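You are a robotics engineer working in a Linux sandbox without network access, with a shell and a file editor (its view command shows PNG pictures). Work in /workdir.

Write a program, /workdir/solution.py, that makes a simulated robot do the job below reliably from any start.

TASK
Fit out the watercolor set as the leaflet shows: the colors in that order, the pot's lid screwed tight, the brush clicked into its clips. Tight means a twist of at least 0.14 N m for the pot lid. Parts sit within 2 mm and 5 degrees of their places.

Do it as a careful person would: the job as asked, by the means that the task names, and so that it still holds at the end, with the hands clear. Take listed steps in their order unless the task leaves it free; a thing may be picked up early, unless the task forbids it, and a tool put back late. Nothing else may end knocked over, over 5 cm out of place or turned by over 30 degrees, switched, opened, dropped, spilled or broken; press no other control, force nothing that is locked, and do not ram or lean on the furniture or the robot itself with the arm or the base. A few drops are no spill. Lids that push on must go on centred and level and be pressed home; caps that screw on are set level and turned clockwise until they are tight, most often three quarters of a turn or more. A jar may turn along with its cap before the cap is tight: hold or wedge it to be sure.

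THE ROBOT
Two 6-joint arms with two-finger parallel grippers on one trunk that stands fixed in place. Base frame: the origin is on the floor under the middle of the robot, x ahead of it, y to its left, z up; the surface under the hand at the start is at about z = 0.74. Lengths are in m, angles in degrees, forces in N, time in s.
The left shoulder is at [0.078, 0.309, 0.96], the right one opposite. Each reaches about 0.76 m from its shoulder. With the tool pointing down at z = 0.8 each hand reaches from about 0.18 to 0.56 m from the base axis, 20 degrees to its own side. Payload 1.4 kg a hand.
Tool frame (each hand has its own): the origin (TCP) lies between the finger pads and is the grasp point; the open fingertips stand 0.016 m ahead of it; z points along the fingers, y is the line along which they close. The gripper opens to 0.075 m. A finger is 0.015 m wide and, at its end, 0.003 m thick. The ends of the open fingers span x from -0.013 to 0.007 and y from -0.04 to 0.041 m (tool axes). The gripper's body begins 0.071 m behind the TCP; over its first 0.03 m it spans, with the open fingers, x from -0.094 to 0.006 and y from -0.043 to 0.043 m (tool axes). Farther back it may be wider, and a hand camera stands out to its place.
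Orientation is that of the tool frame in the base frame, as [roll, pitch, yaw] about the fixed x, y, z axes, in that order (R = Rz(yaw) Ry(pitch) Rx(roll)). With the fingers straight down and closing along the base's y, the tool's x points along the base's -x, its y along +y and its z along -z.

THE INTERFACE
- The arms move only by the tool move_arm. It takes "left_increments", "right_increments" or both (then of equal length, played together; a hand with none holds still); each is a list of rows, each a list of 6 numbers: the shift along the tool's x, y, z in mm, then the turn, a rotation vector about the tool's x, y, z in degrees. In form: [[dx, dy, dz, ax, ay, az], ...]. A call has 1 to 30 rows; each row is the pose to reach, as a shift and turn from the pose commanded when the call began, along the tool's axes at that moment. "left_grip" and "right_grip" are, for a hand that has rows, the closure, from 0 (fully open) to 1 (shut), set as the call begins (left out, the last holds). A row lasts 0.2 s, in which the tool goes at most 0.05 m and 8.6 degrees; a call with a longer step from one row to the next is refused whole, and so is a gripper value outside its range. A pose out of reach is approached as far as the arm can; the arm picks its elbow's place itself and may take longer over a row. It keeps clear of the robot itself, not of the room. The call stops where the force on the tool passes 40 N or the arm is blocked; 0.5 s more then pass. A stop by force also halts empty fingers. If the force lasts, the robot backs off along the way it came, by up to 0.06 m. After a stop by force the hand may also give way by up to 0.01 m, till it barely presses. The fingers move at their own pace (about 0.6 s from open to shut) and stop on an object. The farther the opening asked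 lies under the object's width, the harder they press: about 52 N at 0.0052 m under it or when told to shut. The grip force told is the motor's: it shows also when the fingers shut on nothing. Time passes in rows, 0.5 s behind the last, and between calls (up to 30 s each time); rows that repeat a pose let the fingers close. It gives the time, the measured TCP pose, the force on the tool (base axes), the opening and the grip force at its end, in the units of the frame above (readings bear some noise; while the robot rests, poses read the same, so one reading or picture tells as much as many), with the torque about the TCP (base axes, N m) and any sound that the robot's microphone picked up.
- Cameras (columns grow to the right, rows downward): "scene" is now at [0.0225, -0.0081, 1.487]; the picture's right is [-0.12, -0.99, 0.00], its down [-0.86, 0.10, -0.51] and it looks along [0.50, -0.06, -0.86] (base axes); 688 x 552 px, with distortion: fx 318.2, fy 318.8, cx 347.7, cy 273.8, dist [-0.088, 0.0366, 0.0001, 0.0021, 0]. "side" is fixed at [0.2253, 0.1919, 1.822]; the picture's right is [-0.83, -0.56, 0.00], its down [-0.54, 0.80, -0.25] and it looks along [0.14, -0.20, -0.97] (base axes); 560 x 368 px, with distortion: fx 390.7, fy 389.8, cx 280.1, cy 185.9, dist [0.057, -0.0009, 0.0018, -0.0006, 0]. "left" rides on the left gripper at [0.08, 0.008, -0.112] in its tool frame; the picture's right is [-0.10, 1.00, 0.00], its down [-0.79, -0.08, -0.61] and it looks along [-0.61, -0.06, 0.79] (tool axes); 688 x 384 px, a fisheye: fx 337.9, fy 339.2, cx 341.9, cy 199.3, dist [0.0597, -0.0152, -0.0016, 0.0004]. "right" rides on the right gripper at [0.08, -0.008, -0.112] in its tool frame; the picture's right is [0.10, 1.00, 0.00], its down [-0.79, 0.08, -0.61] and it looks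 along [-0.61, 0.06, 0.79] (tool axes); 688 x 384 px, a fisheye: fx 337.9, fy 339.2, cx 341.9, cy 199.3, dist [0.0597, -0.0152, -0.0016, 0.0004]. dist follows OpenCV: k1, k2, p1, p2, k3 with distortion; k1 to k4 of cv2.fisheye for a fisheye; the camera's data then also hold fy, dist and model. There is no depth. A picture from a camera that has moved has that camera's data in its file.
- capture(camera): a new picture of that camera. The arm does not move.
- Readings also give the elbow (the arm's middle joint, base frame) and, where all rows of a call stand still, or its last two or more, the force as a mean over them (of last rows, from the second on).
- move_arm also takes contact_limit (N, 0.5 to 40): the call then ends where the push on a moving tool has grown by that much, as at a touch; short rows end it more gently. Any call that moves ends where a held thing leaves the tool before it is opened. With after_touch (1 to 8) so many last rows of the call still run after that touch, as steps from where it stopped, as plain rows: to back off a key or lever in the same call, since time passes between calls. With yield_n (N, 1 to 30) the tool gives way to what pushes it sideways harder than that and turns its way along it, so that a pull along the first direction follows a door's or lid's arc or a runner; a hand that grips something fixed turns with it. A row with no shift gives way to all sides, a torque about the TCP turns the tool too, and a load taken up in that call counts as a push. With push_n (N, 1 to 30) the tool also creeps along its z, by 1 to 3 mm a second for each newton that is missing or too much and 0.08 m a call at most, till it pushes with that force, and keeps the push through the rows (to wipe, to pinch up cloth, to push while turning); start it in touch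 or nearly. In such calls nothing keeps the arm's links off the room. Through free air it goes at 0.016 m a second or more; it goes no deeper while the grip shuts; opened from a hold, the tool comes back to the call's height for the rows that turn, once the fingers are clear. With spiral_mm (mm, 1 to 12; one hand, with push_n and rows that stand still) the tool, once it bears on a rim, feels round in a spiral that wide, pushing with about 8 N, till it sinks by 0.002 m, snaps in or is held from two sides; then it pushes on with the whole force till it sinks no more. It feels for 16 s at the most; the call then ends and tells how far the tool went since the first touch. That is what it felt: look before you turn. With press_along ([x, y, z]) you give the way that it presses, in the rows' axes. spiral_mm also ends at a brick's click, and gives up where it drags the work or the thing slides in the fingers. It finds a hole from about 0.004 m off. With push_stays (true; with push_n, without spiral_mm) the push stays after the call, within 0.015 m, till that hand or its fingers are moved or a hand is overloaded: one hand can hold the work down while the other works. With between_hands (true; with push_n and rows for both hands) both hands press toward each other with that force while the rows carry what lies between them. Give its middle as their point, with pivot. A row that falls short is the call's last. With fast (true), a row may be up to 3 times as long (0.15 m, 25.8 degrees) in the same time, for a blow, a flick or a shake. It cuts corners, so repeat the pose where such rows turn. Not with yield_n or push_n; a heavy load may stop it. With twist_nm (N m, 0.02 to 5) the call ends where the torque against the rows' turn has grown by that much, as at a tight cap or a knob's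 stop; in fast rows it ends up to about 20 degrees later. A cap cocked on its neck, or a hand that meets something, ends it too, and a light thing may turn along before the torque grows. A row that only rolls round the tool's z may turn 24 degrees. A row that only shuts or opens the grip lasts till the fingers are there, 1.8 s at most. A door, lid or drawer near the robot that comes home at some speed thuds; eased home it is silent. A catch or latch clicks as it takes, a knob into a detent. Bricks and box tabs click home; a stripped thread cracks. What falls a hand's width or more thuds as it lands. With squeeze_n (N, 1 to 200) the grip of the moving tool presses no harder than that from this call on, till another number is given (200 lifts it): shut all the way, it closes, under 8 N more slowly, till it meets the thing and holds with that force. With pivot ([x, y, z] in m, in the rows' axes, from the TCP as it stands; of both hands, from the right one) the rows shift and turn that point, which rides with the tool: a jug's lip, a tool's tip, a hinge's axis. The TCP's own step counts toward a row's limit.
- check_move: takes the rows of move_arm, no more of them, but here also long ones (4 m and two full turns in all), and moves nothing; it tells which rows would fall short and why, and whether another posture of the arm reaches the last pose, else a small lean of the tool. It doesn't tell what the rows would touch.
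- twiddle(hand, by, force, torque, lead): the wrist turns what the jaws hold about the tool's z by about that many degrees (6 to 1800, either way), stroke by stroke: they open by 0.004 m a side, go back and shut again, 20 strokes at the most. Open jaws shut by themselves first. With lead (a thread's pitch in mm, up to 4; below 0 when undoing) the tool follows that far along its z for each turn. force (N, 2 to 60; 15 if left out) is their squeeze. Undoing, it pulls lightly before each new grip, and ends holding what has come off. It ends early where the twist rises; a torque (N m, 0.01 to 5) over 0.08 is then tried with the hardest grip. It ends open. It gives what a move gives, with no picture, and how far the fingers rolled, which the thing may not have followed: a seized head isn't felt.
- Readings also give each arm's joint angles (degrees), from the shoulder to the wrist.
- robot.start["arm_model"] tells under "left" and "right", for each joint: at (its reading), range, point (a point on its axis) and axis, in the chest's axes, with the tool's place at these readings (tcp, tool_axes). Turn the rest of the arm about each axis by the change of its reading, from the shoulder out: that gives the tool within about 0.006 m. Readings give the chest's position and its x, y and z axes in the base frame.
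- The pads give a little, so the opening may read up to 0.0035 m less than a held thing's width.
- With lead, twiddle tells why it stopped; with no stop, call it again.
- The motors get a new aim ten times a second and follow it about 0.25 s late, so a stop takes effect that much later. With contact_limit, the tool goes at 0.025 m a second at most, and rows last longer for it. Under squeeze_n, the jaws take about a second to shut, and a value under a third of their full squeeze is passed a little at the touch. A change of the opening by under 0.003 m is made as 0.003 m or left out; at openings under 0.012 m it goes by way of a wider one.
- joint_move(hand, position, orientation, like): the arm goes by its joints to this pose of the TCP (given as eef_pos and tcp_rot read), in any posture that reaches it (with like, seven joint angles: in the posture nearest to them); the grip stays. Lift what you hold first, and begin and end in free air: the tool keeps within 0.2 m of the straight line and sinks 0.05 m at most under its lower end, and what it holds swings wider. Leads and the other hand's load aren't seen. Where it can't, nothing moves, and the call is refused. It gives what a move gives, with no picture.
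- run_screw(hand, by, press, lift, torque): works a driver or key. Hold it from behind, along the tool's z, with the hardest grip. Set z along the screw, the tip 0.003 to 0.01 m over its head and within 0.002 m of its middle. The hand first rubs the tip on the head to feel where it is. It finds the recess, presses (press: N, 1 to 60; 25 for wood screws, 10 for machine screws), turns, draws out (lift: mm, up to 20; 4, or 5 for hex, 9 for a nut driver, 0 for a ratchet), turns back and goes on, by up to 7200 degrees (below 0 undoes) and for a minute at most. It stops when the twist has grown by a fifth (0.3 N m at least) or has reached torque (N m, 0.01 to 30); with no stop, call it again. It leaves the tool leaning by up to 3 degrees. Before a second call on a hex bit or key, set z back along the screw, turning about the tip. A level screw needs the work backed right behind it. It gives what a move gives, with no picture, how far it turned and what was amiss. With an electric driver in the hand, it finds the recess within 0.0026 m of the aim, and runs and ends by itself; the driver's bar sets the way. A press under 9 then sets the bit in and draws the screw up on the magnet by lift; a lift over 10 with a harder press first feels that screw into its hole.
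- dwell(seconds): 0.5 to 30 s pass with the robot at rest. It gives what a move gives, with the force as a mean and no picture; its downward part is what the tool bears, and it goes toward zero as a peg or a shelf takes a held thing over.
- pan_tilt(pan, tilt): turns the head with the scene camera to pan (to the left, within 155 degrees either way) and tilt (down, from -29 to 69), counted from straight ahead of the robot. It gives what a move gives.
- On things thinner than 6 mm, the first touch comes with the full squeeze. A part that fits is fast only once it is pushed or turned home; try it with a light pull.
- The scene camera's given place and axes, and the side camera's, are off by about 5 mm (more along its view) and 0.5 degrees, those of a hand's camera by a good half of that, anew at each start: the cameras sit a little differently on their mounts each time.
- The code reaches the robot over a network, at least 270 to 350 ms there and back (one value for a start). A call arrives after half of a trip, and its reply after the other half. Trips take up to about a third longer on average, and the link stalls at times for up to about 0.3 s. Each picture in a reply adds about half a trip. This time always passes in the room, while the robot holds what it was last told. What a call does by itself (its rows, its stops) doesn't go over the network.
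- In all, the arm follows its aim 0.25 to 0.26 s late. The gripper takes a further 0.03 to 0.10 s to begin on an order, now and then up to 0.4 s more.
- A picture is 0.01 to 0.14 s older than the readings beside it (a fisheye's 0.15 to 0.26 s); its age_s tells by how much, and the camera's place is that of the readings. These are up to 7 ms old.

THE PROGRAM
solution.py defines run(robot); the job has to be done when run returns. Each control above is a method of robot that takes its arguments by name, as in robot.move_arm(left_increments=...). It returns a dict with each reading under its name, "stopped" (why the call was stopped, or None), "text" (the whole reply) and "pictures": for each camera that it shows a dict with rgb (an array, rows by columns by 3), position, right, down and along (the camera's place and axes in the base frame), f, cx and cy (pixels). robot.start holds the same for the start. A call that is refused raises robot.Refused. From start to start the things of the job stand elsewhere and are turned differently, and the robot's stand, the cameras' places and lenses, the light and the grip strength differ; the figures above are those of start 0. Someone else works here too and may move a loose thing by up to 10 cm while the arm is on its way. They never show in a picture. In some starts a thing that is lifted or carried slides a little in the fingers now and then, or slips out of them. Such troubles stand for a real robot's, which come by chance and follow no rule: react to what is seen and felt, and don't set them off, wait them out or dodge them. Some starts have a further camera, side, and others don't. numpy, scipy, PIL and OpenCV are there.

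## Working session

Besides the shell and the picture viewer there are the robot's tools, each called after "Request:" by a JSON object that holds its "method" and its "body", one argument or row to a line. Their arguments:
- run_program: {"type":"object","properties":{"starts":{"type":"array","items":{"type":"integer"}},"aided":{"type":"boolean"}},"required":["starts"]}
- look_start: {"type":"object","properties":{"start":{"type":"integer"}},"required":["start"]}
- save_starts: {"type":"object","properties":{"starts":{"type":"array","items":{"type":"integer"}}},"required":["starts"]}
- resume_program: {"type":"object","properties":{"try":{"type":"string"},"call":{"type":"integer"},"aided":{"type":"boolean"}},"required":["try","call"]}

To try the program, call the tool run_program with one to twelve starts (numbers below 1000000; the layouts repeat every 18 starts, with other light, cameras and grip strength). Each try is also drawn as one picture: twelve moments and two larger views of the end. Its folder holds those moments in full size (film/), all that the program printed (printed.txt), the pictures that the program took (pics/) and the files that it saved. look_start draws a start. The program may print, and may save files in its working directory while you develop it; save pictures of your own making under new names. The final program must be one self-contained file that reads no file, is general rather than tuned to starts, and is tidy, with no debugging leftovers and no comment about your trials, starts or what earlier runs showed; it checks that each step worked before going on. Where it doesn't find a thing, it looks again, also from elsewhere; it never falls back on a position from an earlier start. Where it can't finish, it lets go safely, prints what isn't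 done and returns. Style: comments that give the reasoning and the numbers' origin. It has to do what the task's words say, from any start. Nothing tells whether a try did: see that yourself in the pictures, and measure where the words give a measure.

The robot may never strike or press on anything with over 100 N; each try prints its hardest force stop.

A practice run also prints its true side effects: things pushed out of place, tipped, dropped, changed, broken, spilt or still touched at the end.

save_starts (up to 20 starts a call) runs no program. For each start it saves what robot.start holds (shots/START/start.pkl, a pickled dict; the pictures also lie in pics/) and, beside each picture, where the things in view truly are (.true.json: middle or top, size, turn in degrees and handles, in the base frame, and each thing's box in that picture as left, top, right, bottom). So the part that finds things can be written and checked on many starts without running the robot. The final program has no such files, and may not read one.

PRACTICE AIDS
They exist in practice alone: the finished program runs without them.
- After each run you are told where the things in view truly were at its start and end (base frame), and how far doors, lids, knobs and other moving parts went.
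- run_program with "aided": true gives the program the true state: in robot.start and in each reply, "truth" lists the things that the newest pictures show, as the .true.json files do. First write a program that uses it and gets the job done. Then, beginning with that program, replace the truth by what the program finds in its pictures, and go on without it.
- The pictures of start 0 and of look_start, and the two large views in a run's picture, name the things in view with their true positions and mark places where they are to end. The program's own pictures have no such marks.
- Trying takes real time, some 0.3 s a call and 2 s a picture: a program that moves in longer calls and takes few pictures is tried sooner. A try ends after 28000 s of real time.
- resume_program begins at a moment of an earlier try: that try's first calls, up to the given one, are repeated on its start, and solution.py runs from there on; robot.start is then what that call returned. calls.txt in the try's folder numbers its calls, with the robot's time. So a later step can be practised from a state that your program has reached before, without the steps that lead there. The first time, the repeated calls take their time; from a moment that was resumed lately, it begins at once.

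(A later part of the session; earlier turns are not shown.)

```bash
cd /workdir && cat src/pB_job.py
```

```text
# ----------------------------------------------------------------------------
# The job
# ----------------------------------------------------------------------------

class Job(Fitter):
    PATIENCE = 7000     # seconds after which nothing more is tried; the job takes about 1500

    def __init__(self, robot):
        super().__init__(robot)
        self.racks = [make_rack(), make_rack()]
        self.rows = [[make_cake(*colour) for colour in row.items()] for row in (WARM, COOL)]
        self.pot, self.lid, self.jar, self.dish, self.brush = make_pot(), make_lid(), make_jar(), make_dish(), make_brush()
        self.parts = [*self.racks, *self.rows[0], *self.rows[1], self.pot, self.lid, self.dish, self.brush]
        for cake in self.rows[0] + self.rows[1]:
            cake.rivals = [other for other in self.rows[0] + self.rows[1] if other is not cake]
        self.tight = self.clicked = False

    def plan(self, part, goal):
        """The next transfer toward the goal: straight there if that is easy, else by way of a free spot."""
        terrain, stops, move = self.terrain(part), NO_POSES, None
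        if np.isinf(efforts(self.arms, part, part.grasps, part.T[None], terrain, False).min()):
            return None
        fitting = self.fitting_costs(part, goal, terrain)
        for ways, count, easy in ((part.resting, 0, 5), (part.lying[0][0], 60, np.inf), (part.resting, 150, np.inf)):
            stops = np.concatenate([stops, free_places(part, ways, terrain, self.top, count)]) if count else stops
            move = first_transfer(self.arms, part, part.grasps, stops, goal, terrain, fitting)
            if move is not None and move.cost < easy:
                break
        return move

    def attempt(self, step, done, count, part):
        """Repeats a step on a part till it is done, making ready anew after any trouble."""
        for _ in range(count):
            if done() or max(arm.clock for arm in self.arms) > self.PATIENCE:
                break
            try:
                self.recover()
                step()
            except Trouble as trouble:
                part.setbacks += 1
                note("TROUBLE", trouble)
        return done()

    def advance(self, part, goal):
        """Brings a part a step nearer to a goal. On the last step it is left in the hand, and the
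        transfer is returned."""
        if part.T is None:
            self.find(part)
        move = self.plan(part, goal)
        if move is None:
            return None if part.shape in (CAKE, RACK) and self.snatch(part) else self.drag(part)
        note("PLAN", part.name, move.arm.name, "w %.0f lean %.0f %.0f cost %.1f" % (move.grasp.width / MM, angle_between((move.start @ move.grasp.hand)[:3, 2], -UP),
             angle_between((move.end @ move.grasp.hand)[:3, 2], -UP), move.cost), "last" if move.last else move.end[:3, 3] / MM)
        self.take(move)
        return move if move.last else self.lay(move)

    def intruder(self, part, goal):
        """A loose part that lies where another is to go."""
        for other in self.parts:
            if other is not part and other.T is not None and other.seat is None:
                if Terrain().add(other.T, other.shape.solids).under(apply(goal, footprint(part)), 0).max() > goal[2, 3]:
                    return other

    def install(self, part, seat, base=None):
        """Gets a part into its seat (block's frame), as long as the part that bears the seat is in its own."""
        def step():
            other = self.intruder(part, self.block @ seat)
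            if other is not None:
                move = self.advance(other, free_places(other, other.resting, self.terrain(), self.top, 1)[0])
                return move and self.lay(move)
            move = self.advance(part, self.block @ seat)
            if move is not None:
                (self.clip if part is self.brush else self.insert)(move, seat)
                if not self.check(part, seat, move.arm):
                    raise Trouble("the %s doesn't sit right" % part.name)

        mark(self, part.name)
        self.attempt(step, lambda: part.seat is not None or base is not None and base.seat is None, 16, part)
        return part.seat is not None and (base is None or base.seat is not None)

    def screw_on(self, seat):
        """Puts the pot in its seat, the lid on the pot, and runs the lid down its thread."""
        pot, lid = self.pot, self.lid

        def down():
            return lid.seat is not None and lid.seat[2, 3] < (BLOCK_FLOOR + LID_DOWN + 2) * MM

        for force in (12, 16, 20):
            if not (self.install(pot, seat) and self.install(lid, raised(pot.seat, LID_SET * MM), pot)):
                continue
            mark(self, "run_down")
            self.attempt(lambda: self.run_down(lid, force), lambda: lid.seat is None or down(), 2, lid)
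            if down():
                self.parts = [self.jar if part is pot else part for part in self.parts if part is not lid]
                self.jar.T, self.jar.seat = pot.T, pot.seat
                return

    def close_pot(self, seat):
        """Leaves the pot in its seat with its lid screwed tight."""
        jar = self.jar

        def step():
            if self.install(jar, seat):
                mark(self, "tighten")
                move = first_transfer(self.arms, jar, JAR_LEANING_GRASPS, NO_POSES, jar.T, self.terrain(jar))
                if move is None:
                    raise Trouble("no hand can lift the pot by its lid")
                self.take(move)
                try:
                    self.tighten(move)
                except Trouble as trouble:
                    if move.arm.astray or self.helper is not None:
                        raise
                    note("TROUBLE", trouble)
                self.insert(move, seat)
                self.check(jar, seat, move.arm)

        if jar not in self.parts:
            self.screw_on(seat)
        if jar in self.parts:
            self.attempt(step, lambda: self.tight, 4, jar)
            self.install(jar, seat)

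    def fit_out(self):
        """The leaflet's steps: racks, warm cakes, cool cakes, pot, lid, dish, brush. What is done is passed over."""
        def hollow(centre):
            return shift(np.r_[centre, BLOCK_FLOOR] * MM)

        # Either rack fits either pocket.
        for rack, centre in zip(self.racks, POCKETS):
            self.install(rack, hollow(centre))
        for rack, row in zip(self.racks, self.rows):
            # The second pass is for a cake that its neighbour has unseated.
            for cake, x in 2 * list(zip(row, CELLS)):
                if rack.seat is not None:
                    self.install(cake, rack.seat @ shift(x * MM, 0, RACK_FLOOR * MM))
        self.close_pot(hollow(POT_RECESS))
        self.install(self.dish, hollow(DISH_RECESS))
        if not self.clicked:
            self.brush.seat = None
        self.install(self.brush, shift(np.array(BRUSH_PLACE) * MM) @ ry(-90))

    def review(self):
        """Looks the whole set over once more. A cake that sits right shows that its rack does."""
        self.recover()
        mark(self, "review")
        seated = [part for part in self.parts if part.seat is not None and part not in self.racks]
        spots = np.array([self.block[:3, 3]] + [part.centre for part in seated])
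        arm = min(self.arms, key=lambda arm: np.linalg.norm(self.block[:3, 3] - arm.kin.foot))
        pictures = [self.set_by_block(picture) for picture in self.survey(arm, spots, 4)]
        for part in seated:
            self.judge(part, part.seat, sorted(pictures, key=lambda picture: picture.worth(part.centre[None])[0])[-3:], 0.15)

    def undone(self):
        """What is left of the job."""
        left = ["the %s isn't in its place" % part.name for part in self.parts if part.seat is None]
        return left + ["the lid isn't tight"] * (not self.tight) + ["the brush hasn't clicked in"] * (not self.clicked)

    def finish(self):
        """Sets down whatever is held, and takes the hands away."""
        for _ in range(4):
            try:
                self.recover()
                return self.park()
            except Trouble:
                continue


def run(robot):
    job = Job(robot)
    try:
        job.explore()
        for _ in range(3):
            job.fit_out()
            try:
                job.review()
            except Trouble as trouble:
                note("TROUBLE", trouble)
                continue
            if not job.undone():
                break
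    except Trouble as trouble:
        print("Stopped:", trouble)
    finally:
        job.finish()
    print("Not done: " + "; ".join(job.undone()) if job.undone() else "The set is fitted out.")
```

```bash
cd /workdir && cat src/p1_base.py src/p8_bench.py
```

```text
from copy import copy
from functools import cached_property, lru_cache

import cv2
import numpy as np
from scipy.optimize import least_squares
from scipy.spatial import ConvexHull
from scipy.spatial.transform import Rotation

inv = np.linalg.inv
rad = np.radians
MM = 0.001
TABLE = 0.74                # the table's height; the calibration makes it exact
UP = np.array([0.0, 0.0, 1.0])
SIDE = {"left": 1, "right": -1}


def note(*words):
    pass


def show(*things):
    pass


def truth(*things):
    pass


def keep(*things):
    pass


def mark(*things):
    pass


class Trouble(Exception):
    """A step didn't work out. The hand is safe; the caller may look again and retry."""


# ----------------------------------------------------------------------------
# Rigid motions, as 4 x 4 matrices
# ----------------------------------------------------------------------------

def pose(rotation=None, position=(0, 0, 0)):
    T = np.eye(4)
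    if rotation is not None:
        T[:3, :3] = rotation
    T[:3, 3] = position
    return T


def shift(x, y=None, z=None):
    return pose(None, x if y is None else (x, y, z))


def shifts(offsets):
    T = np.tile(np.eye(4), np.shape(offsets)[:-1] + (1, 1))
    T[..., :3, 3] = offsets
    return T


def turn(axis, angle):
    """Turn about a coordinate axis (0, 1, 2) by an angle or an array of angles (radians)."""
    angle = np.asarray(angle, float)
    T = np.zeros(angle.shape + (4, 4))
    i, j = (axis + 1) % 3, (axis + 2) % 3
    T[..., axis, axis] = T[..., 3, 3] = 1
    T[..., i, i] = T[..., j, j] = np.cos(angle)
    T[..., j, i] = np.sin(angle)
    T[..., i, j] = -np.sin(angle)
    return T


def rx(degrees):
    return turn(0, rad(degrees))


def ry(degrees):
    return turn(1, rad(degrees))


def rz(degrees):
    return turn(2, rad(degrees))


def from_twist(v):
    """A pose from a shift and a rotation vector (or many from many)."""
    T = shifts(v[..., :3])
    T[..., :3, :3] = Rotation.from_rotvec(v[..., 3:]).as_matrix()
    return T


def to_twist(T):
    return np.concatenate([T[..., :3, 3], Rotation.from_matrix(T[..., :3, :3]).as_rotvec()], -1)


def adjoint(T):
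    """Carries twists from a frame at T into the frame that T is given in."""
    R = T[:3, :3]
    return np.block([[R, np.cross(np.eye(3), T[:3, 3]) @ R], [np.zeros((3, 3)), R]])


def apply(T, points):
    return np.asarray(points) @ np.swapaxes(T[..., :3, :3], -1, -2) + T[..., None, :3, 3].reshape(
        T.shape[:-2] + (1,) * (np.ndim(points) > 1) + (3,))


def unit(v):
    return v / (np.linalg.norm(v, axis=-1, keepdims=True) + 1e-12)


def about(point, T):
    """The motion T, taken about a point in place of the origin."""
    return shift(point) @ T @ shift(-np.asarray(point))


def heading(v):
    return np.degrees(np.arctan2(v[..., 1], v[..., 0]))


def angle_between(a, b):
    return np.degrees(np.arccos(np.clip(np.sum(unit(a) * unit(b), -1), -1, 1)))


def aligning(a, b):
    """The least turn that takes the direction a to b."""
    return from_twist(np.r_[0, 0, 0, unit(np.cross(a, b)) * rad(angle_between(a, np.asarray(b)))])


def raised(T, height):
    return shift(0, 0, height) @ T


def sigmas(shift_mm, turn_deg):
    """Six standard deviations of a pose, from one or three of each kind."""
    return np.r_[np.broadcast_to(shift_mm, 3) * MM, rad(np.broadcast_to(turn_deg, 3))]


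DOWN = pose(np.diag([-1.0, 1.0, -1.0]))     # fingers down, camera on the -x side


def hand_pose(position, yaw, pitch=0.0, roll=0.0):
    """Fingers down, then leaning by pitch toward the heading yaw, then rolled about their axis."""
    return shift(position) @ rz(yaw) @ ry(-pitch) @ DOWN @ rz(roll)


# ----------------------------------------------------------------------------
# Pictures
# ----------------------------------------------------------------------------

class Picture:
    """A picture with its lens. `T` is the best estimate of the camera's pose."""

    def __init__(self, data):
        self.rgb = np.asarray(data["rgb"])[:, :, :3]
        self.height, self.width = self.rgb.shape[:2]
        u, _, v = np.linalg.svd(np.array([data["right"], data["down"], data["along"]], float).T)
        self.T = pose(u @ v, data["position"])
        self.K = np.array([[data["f"], 0, data["cx"]], [0, data.get("fy", data["f"]), data["cy"]], [0, 0, 1]], float)
        self.fisheye = data.get("model") == "fisheye"
        self.dist = np.array(data.get("dist", [0.0] * 5), float)
        self.green = np.zeros(3)    # the table's tones in this camera
        self.robot = []             # (pose in the camera's frame, Solid) of the fingers
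        self.border = np.zeros((self.height, self.width), np.uint8)     # 1 where the gripper's body shows

    def pixels(self, points):
        """Pixels of points given in the camera's frame."""
        x, y, z = points[..., 0], points[..., 1], points[..., 2]
        k = self.dist
        if self.fisheye:
            r = np.hypot(x, y) + 1e-12
            theta = np.arctan2(r, z)
            t = np.minimum(theta * theta, 3.0)
            gain = theta * (1 + t * (k[0] + t * (k[1] + t * (k[2] + t * k[3])))) / r
            a, b = gain * x, gain * y
        else:
            z = np.maximum(z, 0.01)
            x, y = x / z, y / z
            t = np.minimum(x * x + y * y, 3.0)
            gain = 1 + t * (k[0] + t * (k[1] + t * k[4]))
            a = gain * x + 2 * k[2] * x * y + k[3] * (t + 2 * x * x)
            b = gain * y + 2 * k[3] * x * y + k[2] * (t + 2 * y * y)
        return np.stack([self.K[0, 0] * a + self.K[0, 2], self.K[1, 1] * b + self.K[1, 2]], -1)

    def project(self, points):
        """Pixels of points given in the base frame."""
        return self.pixels(apply(inv(self.T), points))

    def rays(self, pixels):
        """Directions in the base frame."""
        undistort = cv2.fisheye.undistortPoints if self.fisheye else cv2.undistortPoints
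        flat = undistort(np.asarray(pixels, float).reshape(-1, 1, 2), self.K, self.dist).reshape(-1, 2)
        return unit(np.c_[flat, np.ones(len(flat))]) @ self.T[:3, :3].T

    def on_level(self, pixels, z):
        """Where the pixels' rays meet the level z."""
        d = self.rays(pixels)
        return self.T[:3, 3] + d * ((z - self.T[2, 3]) / np.minimum(d[:, 2], -0.02))[:, None]

    def shows(self, pixels, margin=3):
        u, v = np.round(pixels[..., 0]).astype(int), np.round(pixels[..., 1]).astype(int)
        inside = (u >= margin) & (u < self.width - margin) & (v >= margin) & (v < self.height - margin)
        return inside & (self.border[np.clip(v, 0, self.height - 1), np.clip(u, 0, self.width - 1)] == 0)

    def worth(self, spots, T=None):
        """How well a hand's camera (where it was, or at T) shows each spot: 1 from 0.25 m straight above."""
        T = self.T if T is None else T
        pixels = self.pixels(apply(inv(T), spots))
        sight = T[:3, 3] - spots
        distance = np.linalg.norm(sight, axis=-1)
        in_view = self.shows(pixels, 20) & (sample(self.open_view, pixels) > 0.5)
        return in_view * sight[:, 2] / distance * 0.25 / np.maximum(distance, 0.2)

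    @cached_property
    def open_view(self):
        """1 at the pixels that don't show the gripper."""
        mask = self.border.copy()
        for T, solid in self.robot:
            self.cover(apply(T, solid.outline), mask, grow=3)
        return (mask == 0).astype(np.uint8)

    @property
    @lru_cache(8)       # a survey has 30 pictures, but only a few are worked on at a time
    def smooth(self):
        return cv2.GaussianBlur(self.rgb.astype(np.float32), (0, 0), 0.6)

    def tones_at(self, pixels):
        return tones(sample(self.smooth, pixels)) - self.green

    @property
    @lru_cache(8)
    def grain(self):
        """Edge strength (0 to 1) times the cosine and sine of twice its direction, for each pixel."""
        light = np.log(cv2.GaussianBlur(self.smooth, (0, 0), 0.8) + 15)
        gx, gy = (cv2.Sobel(light, cv2.CV_32F, dx, 1 - dx) / 8 for dx in (1, 0))
        xx, yy, xy = (gx * gx).sum(2), (gy * gy).sum(2), (gx * gy).sum(2)
        return np.dstack([xx - yy, 2 * xy]) / (xx + yy + 0.05 ** 2)[..., None]

    def cover(self, points, mask, grow=0):
        """Marks the convex hull of points (camera's frame) in a mask."""
        hull = cv2.convexHull(np.round(np.clip(self.pixels(points), -2000, 2000) * 8).astype(np.int32))
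        cv2.fillConvexPoly(mask, hull, 1, shift=3)
        if grow:
            cv2.polylines(mask, [hull], True, 1, 2 * grow, shift=3)
        return mask


def tones(rgb):
    """Log red over green, log green over blue and log lightness. Shadows hardly change the first two."""
    light = np.log(np.maximum(rgb, 0) + 3.0)
    return np.stack([light[..., 0] - light[..., 1], light[..., 1] - light[..., 2], light.mean(-1)], -1)


def sample(image, pixels, method=cv2.INTER_LINEAR):
    """The image's values at pixels (any shape, last axis u, v)."""
    flat = pixels.reshape(-1, 2).astype(np.float32)
    count = len(flat)
    grid = np.resize(flat, (count // 512 + 1, 512, 2))      # remap wants a 2-D map of modest size
    values = cv2.remap(image, grid, None, method, borderMode=cv2.BORDER_REPLICATE)
    return values.reshape(-1, *image.shape[2:])[:count].reshape(pixels.shape[:-1] + image.shape[2:])
# ----------------------------------------------------------------------------
# The bench: what is known about the scene, and looking at it
# ----------------------------------------------------------------------------

class Bench:
    def __init__(self, robot):
        self.robot = robot
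        self.arms = [Arm(robot, name) for name in SIDE]
        self.busy = None            # the arm that is out over the table
        self.load = None            # the Transfer whose part it holds
        self.helper = None          # the other arm, while it is out too
        self.block = None
        self.block_lost = False
        self.fixed = Terrain()
        self.top = None             # the cells of the table's top
        self.parts = []
        self.chance = np.random.default_rng(0)      # so that a second look differs from the first

    def terrain(self, without=None):
        terrain = Terrain(self.fixed.heights).add(self.block, BLOCK.solids)
        for part in self.parts:
            if part is not without and part.T is not None:
                terrain.add(part.T, [CAKE_CORE] if part.seat is not None and part.shape is CAKE else part.shape.solids)
        return terrain

    def unexplored(self):
        """The terrain where the loose things may be anywhere."""
        return Terrain(np.maximum(self.fixed.heights, TABLE + TALLEST))

    def screens(self, without=None):
        """The solids of the parts, which hide edges from the camera."""
        return [(part.T, solid) for part in self.parts if part.T is not None and part is not without
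                and np.linalg.norm(part.centre - self.block[:3, 3]) < 0.15 for solid in part.shape.solids]

    # -- getting about

    @staticmethod
    def rest_pose(arm):
        return hand_pose((0.22, 0.5 * arm.side, 0.97), 50 * arm.side)

    def travel(self, arm, goal, terrain, **options):
        """Brings an arm and its load to a pose, once the other arm is out of its way."""
        if self.busy is not arm:
            self.park()
        self.busy = arm
        load = None if self.load is None else apply(self.load.held, footprint(self.load.part))
        arm.swing(route(arm, goal, terrain, load), **options)

    def reaches(self, arm, viewpoint, terrain):
        """Goes to one of several viewpoints, if there is a way to it."""
        try:
            self.travel(arm, viewpoint, terrain, opening=0.075)
        except Trouble:
            if arm.astray:
                raise
            return False
        return True

    def park(self):
        arm = self.busy
        if arm is not None:
            # A load might slip out, so it stays low over the table.
            goal = self.rest_pose(arm) if self.load is None else hand_pose((0.42, 0.33 * arm.side, 0.86), 0)
            self.travel(arm, goal, self.unexplored() if self.top is None else self.terrain())
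            arm.restart(arm.q)
            self.busy = None

    @staticmethod
    def airy(arm, poses, terrain, opening=0.075, margin=15 * MM):
        """Those of the poses that the arm can take with room to spare, and their joint angles."""
        poses = poses[arm.kin.room(arm.joints_for(poses)) > margin / (3 * MM)]
        points = np.vstack(hand_points(opening, arm.side))
        poses = poses[(terrain.clearance(poses, points, 1.6 * margin) > margin) & (clear_of_robot(poses, points) > 0.02)]
        return poses, arm.joints_for(poses)

    # -- looking

    def viewpoints(self, arm, target, terrain, distances=(0.21, 0.25, 0.29, 0.33)):
        """Poses from which the target shows clear of the fingers, and their joint angles."""
        yaw, pitch, distance = grid(np.arange(-180, 180, 15), (-15, 0, 10, 20, 30, 40), distances).T
        poses = hand_pose((0, 0, 0), yaw, pitch)
        cameras = poses @ arm.lens
        sight = cameras[:, :3, :3] @ unit(np.array([0, -0.25, 1]))
        poses[:, :3, 3] = target - distance[:, None] * sight - cameras[:, :3, 3]
        return self.airy(arm, poses, terrain)

    def beside(self, arm, hand, part, opening, terrain):
        """A pose near the hand's and turned like it, from which the part shows at about 28 degrees to
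        how it does from there. The two views tell its depth, and the arm's errors are alike in both."""
        steps = np.arange(-0.1, 0.101, 0.02)
        poses, _ = self.airy(arm, shifts(grid(steps, steps, (0.005, 0.025, 0.05))) @ hand, terrain, opening, 9 * MM)
        if not len(poses):
            return raised(hand, 0.01)
        view, corners = arm.view(opening), apply(part.T, part.corners)
        worth = np.array([view.worth(corners, T @ arm.lens).mean() for T in poses])
        # A long part's edges tell its depth only if the second view lies to its side.
        length = part.T[:3, np.ptp(part.corners, axis=0).argmax()] * (part.radius > 0.05)
        sights = (np.r_[hand[None], poses] @ arm.lens)[:, :3, 3] - part.centre
        sights -= np.outer(sights @ length, length)
        parallax = angle_between(sights[1:], sights[0])
        return poses[np.argmax(worth * np.minimum(parallax, 28) - 30 * np.linalg.norm((poses - hand)[:, :3, 3], axis=1))]

    def survey(self, arm, spots, count, earlier=()):
        """Pictures that together best show what the earlier ones leave unseen of the spots."""
        terrain, view = self.unexplored(), arm.view(0.075)
        x, y, z, yaw, pitch = grid(np.arange(0.22, 0.7, 0.045), np.arange(-0.15, 0.5, 0.05) * arm.side, (0.86, 0.92),
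                                   np.arange(-150, 151, 30), (-20, 0, 20, 35)).T
        poses = shifts(np.c_[x, y, z]) @ hand_pose((0, 0, 0), yaw, pitch)
        poses, q = self.airy(arm, poses[self.chance.random(len(poses)) < 0.5], terrain)
        worth = np.array([view.worth(spots, T @ arm.lens) for T in poses])
        seen, chosen, pictures = sum(picture.worth(spots) for picture in earlier), [], []
        for _ in range(count):
            chosen.append(np.exp(-seen - worth).sum(1).argmin())
            seen = seen + worth[chosen[-1]]
            worth[np.linalg.norm(poses[:, :3, 3] - poses[chosen[-1], :3, 3], axis=1) < 0.05] = 0
        while chosen:
            nearest = min(chosen, key=lambda i: np.abs(q[i] - arm.q).max())
            chosen.remove(nearest)
            if self.reaches(arm, poses[nearest], terrain):
                pictures.append(arm.look())
                show("survey", pictures[-1])
        return pictures

    def table_spots(self):
        spots = grid(np.arange(0.17, 0.76, 0.03), np.arange(-0.51, 0.52, 0.03), [TABLE])
        off = self.fixed if self.top is None else Terrain(np.where(self.top, TABLE, 1))
        return spots[off.under(spots, 0) < TABLE + 0.01]

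    def survey_side(self, arm, earlier):
        spots = self.table_spots()
        return self.survey(arm, spots[spots[:, 1] * arm.side > -0.04], 7, earlier)

    def sight(self, picture, screens):
        """The block's pose as a hand's picture shows it. The arms' errors come to some 3 mm and a degree,
        so a block that shows three times as far off has been moved."""
        fits = []
        shape = BLOCK.bearing([(part.seat, part.shape) for part in self.parts
                               if part.T is not None and part.seat is not None and part.shape in (RACK, CAKE)])
        for radii in ((10, 7, 5, 3, 2, 2), (4, 3, 2, 2), None):
            fits.append(block_in_view(picture, self.block, 4, screens, shape) if radii is None else
                        Fit(shape, self.block, [picture], loosely(self.block, 4, 0.6), radii, screens, STEADY))
            # Where the load hides most of the block, a shadow may pass for an edge; so nearness counts too.
            fits[-1].merit = fits[-1].support - (np.linalg.norm((fits[-1].T - self.block)[:3, 3]) / 0.02) ** 2
            if fits[-1].merit > 0.7:
                break
        fit = max(fits, key=lambda f: f.merit)
        off = to_twist(inv(self.block) @ fit.T) / sigmas(1, 1)
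        note("sight %.2f/%d" % (fit.support, fit.seen), off)
        if fit.support < 0.45 or np.linalg.norm(off[:3]) > 10 or np.linalg.norm(off[3:]) > 3.5:
            show("noblock", picture, (BLOCK, fit.T, screens))
            self.block_lost = True
            raise Trouble("the block doesn't show where it was")
        return fit.T

    # -- finding

    def find_block(self):
        """Looks for the block with the head's camera. Returns the picture that shows it."""
        self.park()
        for pan, tilt in ((0, 58), (-15, 50), (15, 50), (0, 66)):
            self.robot.pan_tilt(pan=pan, tilt=tilt)
            scene = Picture(self.robot.capture(camera="scene")["pictures"]["scene"])
            fit = block_in_scene(scene)
            if fit is not None:
                break
        else:
            raise Trouble("the block is nowhere to be seen")
        T = shift(fit.T[0, 3], fit.T[1, 3], TABLE) @ rz(heading(fit.T[:3, 0]))
        note("block %.2f" % fit.support, T[:3, 3] / MM, heading(T[:3, 0]))
        show("scene", scene, (BLOCK, T))
        # The arms are calibrated against the first estimate, so that stands unless the block was moved.
        if self.block is None or np.abs(apply(T - self.block, BLOCK.solids[0].corners)).max() > 3.5 * MM:
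            self.block = T
            for part in self.parts:
                if part.seat is not None:
                    part.T = T @ part.seat
        self.block_lost = False
        return scene

    def calibrate(self, arm):
        """Looks at the block from postures as unlike as can be, to learn where the hand truly is.
        Returns the pictures, or none if they don't agree."""
        terrain = self.unexplored()
        tried, sightings, pictures, arm.errors = [], [], [], Arm.USUAL
        for _ in range(8):
            poses, q = self.viewpoints(arm, self.block[:3, 3], terrain)
            if tried:
                i = np.linalg.norm((q[:, None] - tried) * (2, 2, 2, 2, 2, 1), axis=-1).min(1).argmax()
            else:
                i = np.abs(q - np.median(q, 0)).sum(1).argmin()
            tried.append(q[i])
            if not self.reaches(arm, poses[i], terrain):
                continue
            first, picture = arm.picture is None, arm.look()
            if first:
                arm.lens = lens_from_fingers(arm.lens, [(picture, arm.opening)])
            fit = block_in_view(picture, self.block, 4 if sightings else 8)
            if fit.support > 0.55 and fit.seen > 100:
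                seen = inv(picture.T) @ fit.T
                sightings.append((arm.q, arm.way, self.block @ inv(seen), adjoint(seen) @ fit.spread @ adjoint(seen).T))
                left_over = arm.calibrate(sightings)
                picture.T = sightings[-1][2]
                pictures.append(picture)
        note("calibrated", arm.name, len(sightings), left_over if sightings else "")
        return pictures if len(sightings) >= 5 and np.sort(left_over)[-2] < 2.5 else []

    def explore(self):
        """Calibrates each arm and looks over its side of the table. Then finds the boards and the parts."""
        for arm in self.arms:
            arm.restart(arm.joints_for(self.rest_pose(arm)))
        self.fixed = furnishings(self.find_block())
        pictures = []
        for arm in self.arms:
            for _ in range(4):
                block, own = self.block, self.calibrate(arm)
                own += self.survey_side(arm, pictures + own) if own else []
                self.find_block()
                if own and self.block is block:
                    break
            else:
                raise Trouble("the %s hand's camera doesn't show the block" % arm.name)
            arm.green[:] = table_green(own)
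            pictures += own
        self.map_table(pictures)
        keep("pictures", pictures, self)
        locate(self.parts, pictures, self.terrain(), self.top)
        for part in self.parts:
            if part.shape is BRUSH and part.T is not None and part.centre[2] > self.fixed.under(part.centre, 0) + 9 * MM:
                self.fixed.add(part.flat(part.T), RESTS)

    def map_table(self, pictures):
        """Notes the table's free top, the boards on it and the shirts' edges, which the head's picture missed."""
        plan = plan_view(pictures, TABLE + 8 * MM)
        _, patches = cv2.connectedComponents(opened((plan[..., 0] > 0.2) & (plan[..., 1] > 0.65), 6 * MM))
        shirts = np.isin(patches, patches[self.fixed.heights > TABLE + 0.01]) & (patches > 0)
        self.fixed = Terrain(np.maximum(self.fixed.heights, Terrain(TABLE + np.float32(0.03) * shirts).grown_by(4 * MM)))
        self.top = table_top(plan) & (self.fixed.grown_by(12 * MM) < TABLE + 0.01)
        off_block = Terrain().add(self.block, BLOCK.solids).grown_by(8 * MM) < TABLE + MM
        for T, solids in boards_in(plan, self.top & off_block):
            self.fixed.add(T, solids)

    def find(self, part):
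        """Looks for a lost part: round where it was last, then all over the table."""
        if part.last_seen is not None:
            spots = self.table_spots()
            spots = spots[np.linalg.norm((spots - part.last_seen)[:, :2], axis=1) < 0.13]
            arm = min(self.arms, key=lambda arm: np.linalg.norm(part.last_seen - arm.kin.foot) - 0.1 * (arm is self.busy))
            locate(self.parts, self.survey(arm, spots, 4), self.terrain(), self.top)
        if part.T is None:
            pictures = []
            for arm in sorted(self.arms, key=lambda arm: arm is not self.busy):
                pictures += self.survey_side(arm, pictures)
            for other in self.parts:
                other.T = None if other.seat is None else other.T
            locate(self.parts, pictures, self.terrain(), self.top)
        if part.T is None:
            part.last_seen = None
            raise Trouble("the %s is nowhere to be seen" % part.name)
```

```bash
cd /workdir && cat src/p9_hands.py
```

```text
# ----------------------------------------------------------------------------
# Handling the parts
# ----------------------------------------------------------------------------

STANDOFF = 0.085    # from this far back the second hand comes to a part that the first holds


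class Hands(Bench):
    def inspect(self, part, arm, hand, opening, leeway=1):
        """Brings the hand to a pose over the part, and returns the part's pose as it shows from there and
        from beside. If it isn't about where it was thought to be, the caller's plan is void."""
        terrain, pictures = self.terrain(), []
        for view in (self.beside(arm, hand, part, opening, terrain), hand):
            self.travel(arm, view, terrain, opening=opening)
            pictures.append(arm.look())
        ground, screens = self.terrain(part), self.screens(part) + [(self.block, BLOCK.solids[0])]

        def fit_near(T):
            return part.levelled(part.refine(T[None], pictures, screens=screens), pictures, ground, screens=screens)

        fit = fit_near(part.T)
        if fit.merit < 0.55:
            found = part.search(part.centre, pictures, ground, screens=screens)
            fit = max(fit, part.levelled(found, pictures, ground, screens=screens), key=lambda f: f.merit)
        fit = max([fit] + [fit_near(fit.T @ flip) for flip in part.flips], key=lambda f: f.support)
        T = part.squared(part.spun_like(fit.T, part.T))
        moved = to_twist(shift(-part.middle) @ inv(part.T) @ T @ shift(part.middle))
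        note("inspect", part.name, "merit %.2f %.2f" % (fit.merit, fit.last_support), moved / sigmas(1, 1),
             "foot %.1f" % (apply(T, part.corners)[:, 2].min() / MM))
        show("aside", pictures[0], (part.shape, fit.T, screens))
        show("over", pictures[1], (part.shape, fit.T, screens))
        if fit.merit < 0.36 or fit.last_support < 0.38 or part.mistaken(fit.T, pictures):
            part.missed()
            raise Trouble("the %s isn't where it was" % part.name)
        part.lies(T, ground)
        if np.linalg.norm(moved[:3]) > leeway * 10 * MM or np.linalg.norm(moved[3:]) > leeway * rad(12):
            raise Trouble("the %s lies otherwise than was thought" % part.name)
        return T

    def in_hand(self, move):
        """Looks how the part sits in the fingers. Returns the picture and whether the part shows in it."""
        part, arm = move.part, move.arm
        picture = arm.look()
        fit = part.between_pads(arm.hand, move.held, picture)
        note("in hand %.2f %.2f" % (fit.merit, fit.support), to_twist(inv(arm.hand) @ fit.T @ inv(move.held)) / sigmas(1, 1))
        show("held", picture, (part.shape, fit.T))
        shown = fit.support > 0.33 and abs(arm.opening - move.grasp.width + MM) < 3.5 * MM
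        if shown:
            move.held = part.spun_like(inv(arm.hand) @ fit.T, move.held)
        return picture, shown

    def take(self, move):
        """Picks a part up, and grips it anew if the fingers have come too deep or not deep enough."""
        part, arm, grasp = move.part, move.arm, move.grasp
        spin, way = inv(part.T) @ move.start, approach(move.start @ grasp.hand)
        over = shift(way * (grasp.bite + 0.022)) @ move.start @ grasp.hand
        hand = self.inspect(part, arm, over, grasp.wide) @ spin @ grasp.hand
        for _ in range(3):
            arm.settle(hand, way, min(2.5 * MM, (grasp.wide - grasp.width) / 3), 1.5 * MM)
            arm.grip(0.0, squeeze_n=part.squeeze)
            note("closed %.1f of %.0f" % (arm.opening / MM, grasp.width / MM), to_twist(inv(hand) @ arm.hand) / sigmas(1, 1))
            if abs(arm.opening - grasp.width + MM) > 3.5 * MM:
                break
            # The pads square the part up and centre it; only its place between them is as the hand came to it.
            move.held = from_twist(to_twist(inv(arm.hand) @ hand) * (1, 0, 1, 0, 1, 0)) @ inv(grasp.hand)
            if not self.in_hand(move)[1]:
                break
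            hand = arm.hand @ move.held @ grasp.hand
            miss = apply(arm.hand, (0, 0, 0.012)) - apply(hand, (0, 0, 0.012))
            note("bite off %.1f" % (-miss @ way / MM), miss / MM)
            if -max(2.5 * MM, grasp.bite / 4) < miss @ way < max(3.5 * MM, grasp.bite / 4) and np.linalg.norm(miss) < 7 * MM:
                self.load, part.T = move, None
                return arm.lift(0.015, way)
            arm.grip(grasp.wide)
        arm.grip(grasp.wide)
        arm.lift(grasp.bite + 0.022, way)
        raise Trouble("the fingers don't get hold of the %s" % part.name)

    def carry(self, move, T, straight=False):
        """Brings the held part to a pose. Returns a picture from there."""
        if straight:
            move.arm.glide(T @ inv(move.held))
        else:
            self.travel(move.arm, T @ inv(move.held), self.terrain())
        picture, shown = self.in_hand(move)
        if not shown:
            raise Trouble("the %s doesn't sit in the fingers" % move.part.name)
        return picture

    def block_under(self, move, picture):
        """The block's pose in a picture with the held part before it."""
        T = move.arm.hand @ move.held
        return self.sight(picture, self.screens() + [(T, solid) for solid in move.part.shape.solids])

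    def let_go(self, move):
        arm = move.arm
        move.part.lies(arm.hand @ move.held, self.terrain())
        arm.grip(move.grasp.loose)
        self.load = None
        arm.lift(move.grasp.bite + 0.022, approach(arm.hand))

    def lay(self, move):
        """Sets the held part down on the table, 4 mm deeper than that is thought to be."""
        arm = move.arm
        self.travel(arm, raised(move.end, 0.02) @ inv(move.held), self.terrain())
        self.in_hand(move)
        arm.glide(raised(move.end, -4 * MM) @ inv(move.held), step=3 * MM)
        move.part.stops += 1
        self.let_go(move)

    def put_aside(self, move):
        """Sets the held part down on a free spot nearby: flat if the arm can, else tilted as it is held."""
        part, arm, terrain, grasp = move.part, move.arm, self.terrain(), copy(move.grasp)
        grasp.hand = inv(move.held)
        for ways in (part.resting, spun(pose((arm.hand @ move.held)[:3, :3])[None], 30)):
            places = free_places(part, ways, terrain, self.top, 400)
            costs = efforts([arm], part, [grasp], places, terrain, True)[0, 0]
            costs += 5 * np.linalg.norm((places - arm.hand)[:, None, :3, 3], axis=-1)
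            costs += 5 * (np.abs(places[:, None, 2, 2] - part.resting[0, 2, 2]) > 0.5)
            costs += part.setbacks * self.chance.random((len(places), 1))
            if np.isfinite(costs).any():
                i, k = np.unravel_index(costs.argmin(), costs.shape)
                move.end = places[i] @ part.symmetries[k]
                return self.lay(move)
        raise Trouble("there is no room for the %s" % part.name)

    def snatch(self, part):
        """Moves a cake or a rack that no regular grasp reaches to a better place. Returns whether there is a way to."""
        opening = 0.022 if part.shape is RACK else 0.05
        ways = [(*snatching(arm, part, opening, self.terrain(part)), arm) for arm in self.arms]
        cost, hand, arm = min(ways, key=lambda way: way[0])
        if np.isinf(cost):
            return False
        planned = part.centre
        T = self.inspect(part, arm, raised(hand, 0.035), opening)
        hand = shift(apply(T, part.middle) - planned) @ hand
        arm.settle(hand, UP, 3 * MM, 2 * MM)
        arm.grip(0.0, squeeze_n=part.squeeze)
        note("snatch", arm.name, cost, arm.opening, np.degrees(arm.q))
        # The pads have turned it square and centred it. Their opening tells which of a cake's sides they hold.
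        held, rack = inv(arm.hand) @ T, part.shape is RACK
        axis = held[:3, 0 if rack else np.abs(np.ptp(part.corners, axis=0) - arm.opening).argmin()]
        pinched = min(apply(held, part.middle + grid(WALLS if rack else [0], [0], [0]) * MM), key=lambda point: abs(point[1]))
        held = shift(0, -pinched[1], 0) @ about(pinched, aligning(axis * np.sign(axis[1]), (0, 1, 0))) @ held
        move = Transfer(part, arm, Grasp(inv(held), arm.opening / MM, 11, (7, 6), 0), T, None, False, cost)
        self.load, part.T = move, None
        arm.lift(0.02)
        # A rack's wall is too thin to show in the opening.
        if arm.opening < 0.01 and not self.in_hand(move)[1]:
            arm.glide(hand)
            self.let_go(move)
            part.T = T
            raise Trouble("the fingers don't get hold of the %s" % part.name)
        self.put_aside(move)
        return True

    def drag(self, part):
        """Draws a part that no grasp reaches nearer, with the shut fingertips pressed on it."""
        terrain = self.terrain(part)
        levers = np.outer(CELLS if part.shape is RACK else [0], part.T[:3, 0]) * MM
        ways, costs = pulls(self.arms, part, terrain, self.top)
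        options = [(*drawing(arm, part, lever, ways, costs, terrain), arm) for arm in self.arms for lever in levers]
        cost, hand, way, arm = min(options, key=lambda option: option[0])
        if np.isinf(cost):
            part.missed()
            raise Trouble("the %s is out of reach" % part.name)
        planned, height = part.centre, np.ptp(apply(part.T, part.corners)[:, 2])
        T = self.inspect(part, arm, raised(hand, height + 0.02), 0.0)
        hand = shift(apply(T, part.middle) - planned) @ raised(hand, height - 7 * MM)
        note("drag", arm.name, way / MM, np.degrees(arm.joints_for(hand)))
        arm.settle(raised(hand, 7 * MM), UP, 3 * MM, 3 * MM)
        arm.press([hand], 4)
        arm.press([shift(share * (way + PULL_SLACK * unit(way))) @ hand for share in np.linspace(0.05, 1, 8)], 4)
        note("pulled", (arm.hand - hand)[:3, 3] / MM, arm.reply[arm.name + "_force"])
        part.lies(shift(way) @ T, terrain)
        part.last_seen = part.centre - way / 2
        arm.lift(0.035)
        self.inspect(part, arm, arm.hand, 0.0, leeway=np.inf)

    def withdraw(self, arm):
        """Takes the arm that has lent a hand back to its rest."""
        arm.grip(0.075)
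        arm.lift(STANDOFF, -arm.hand[:3, 2])
        arm.swing(route(arm, self.rest_pose(arm), self.unexplored()))
        arm.restart(arm.q)
        self.helper = None

    def recover(self):
        """Makes ready for a new attempt: the hands empty and clear, their aims and the block's place known."""
        arm, move = self.busy, self.load
        if self.helper is not None:
            self.withdraw(self.helper)
        if move is not None and arm.opening < move.grasp.width - 5 * MM:
            move.part.last_seen, self.load = arm.hand[:3, 3], None
        if arm is not None and arm.astray:
            if self.load is None and arm.opening > 5 * MM:
                arm.send([arm.aim], arm.opening + 8 * MM)
            arm.lift(0.035)
            arm.restart(arm.q)
        if self.block_lost:
            self.find_block()
        if self.load is not None:
            self.put_aside(move)
```

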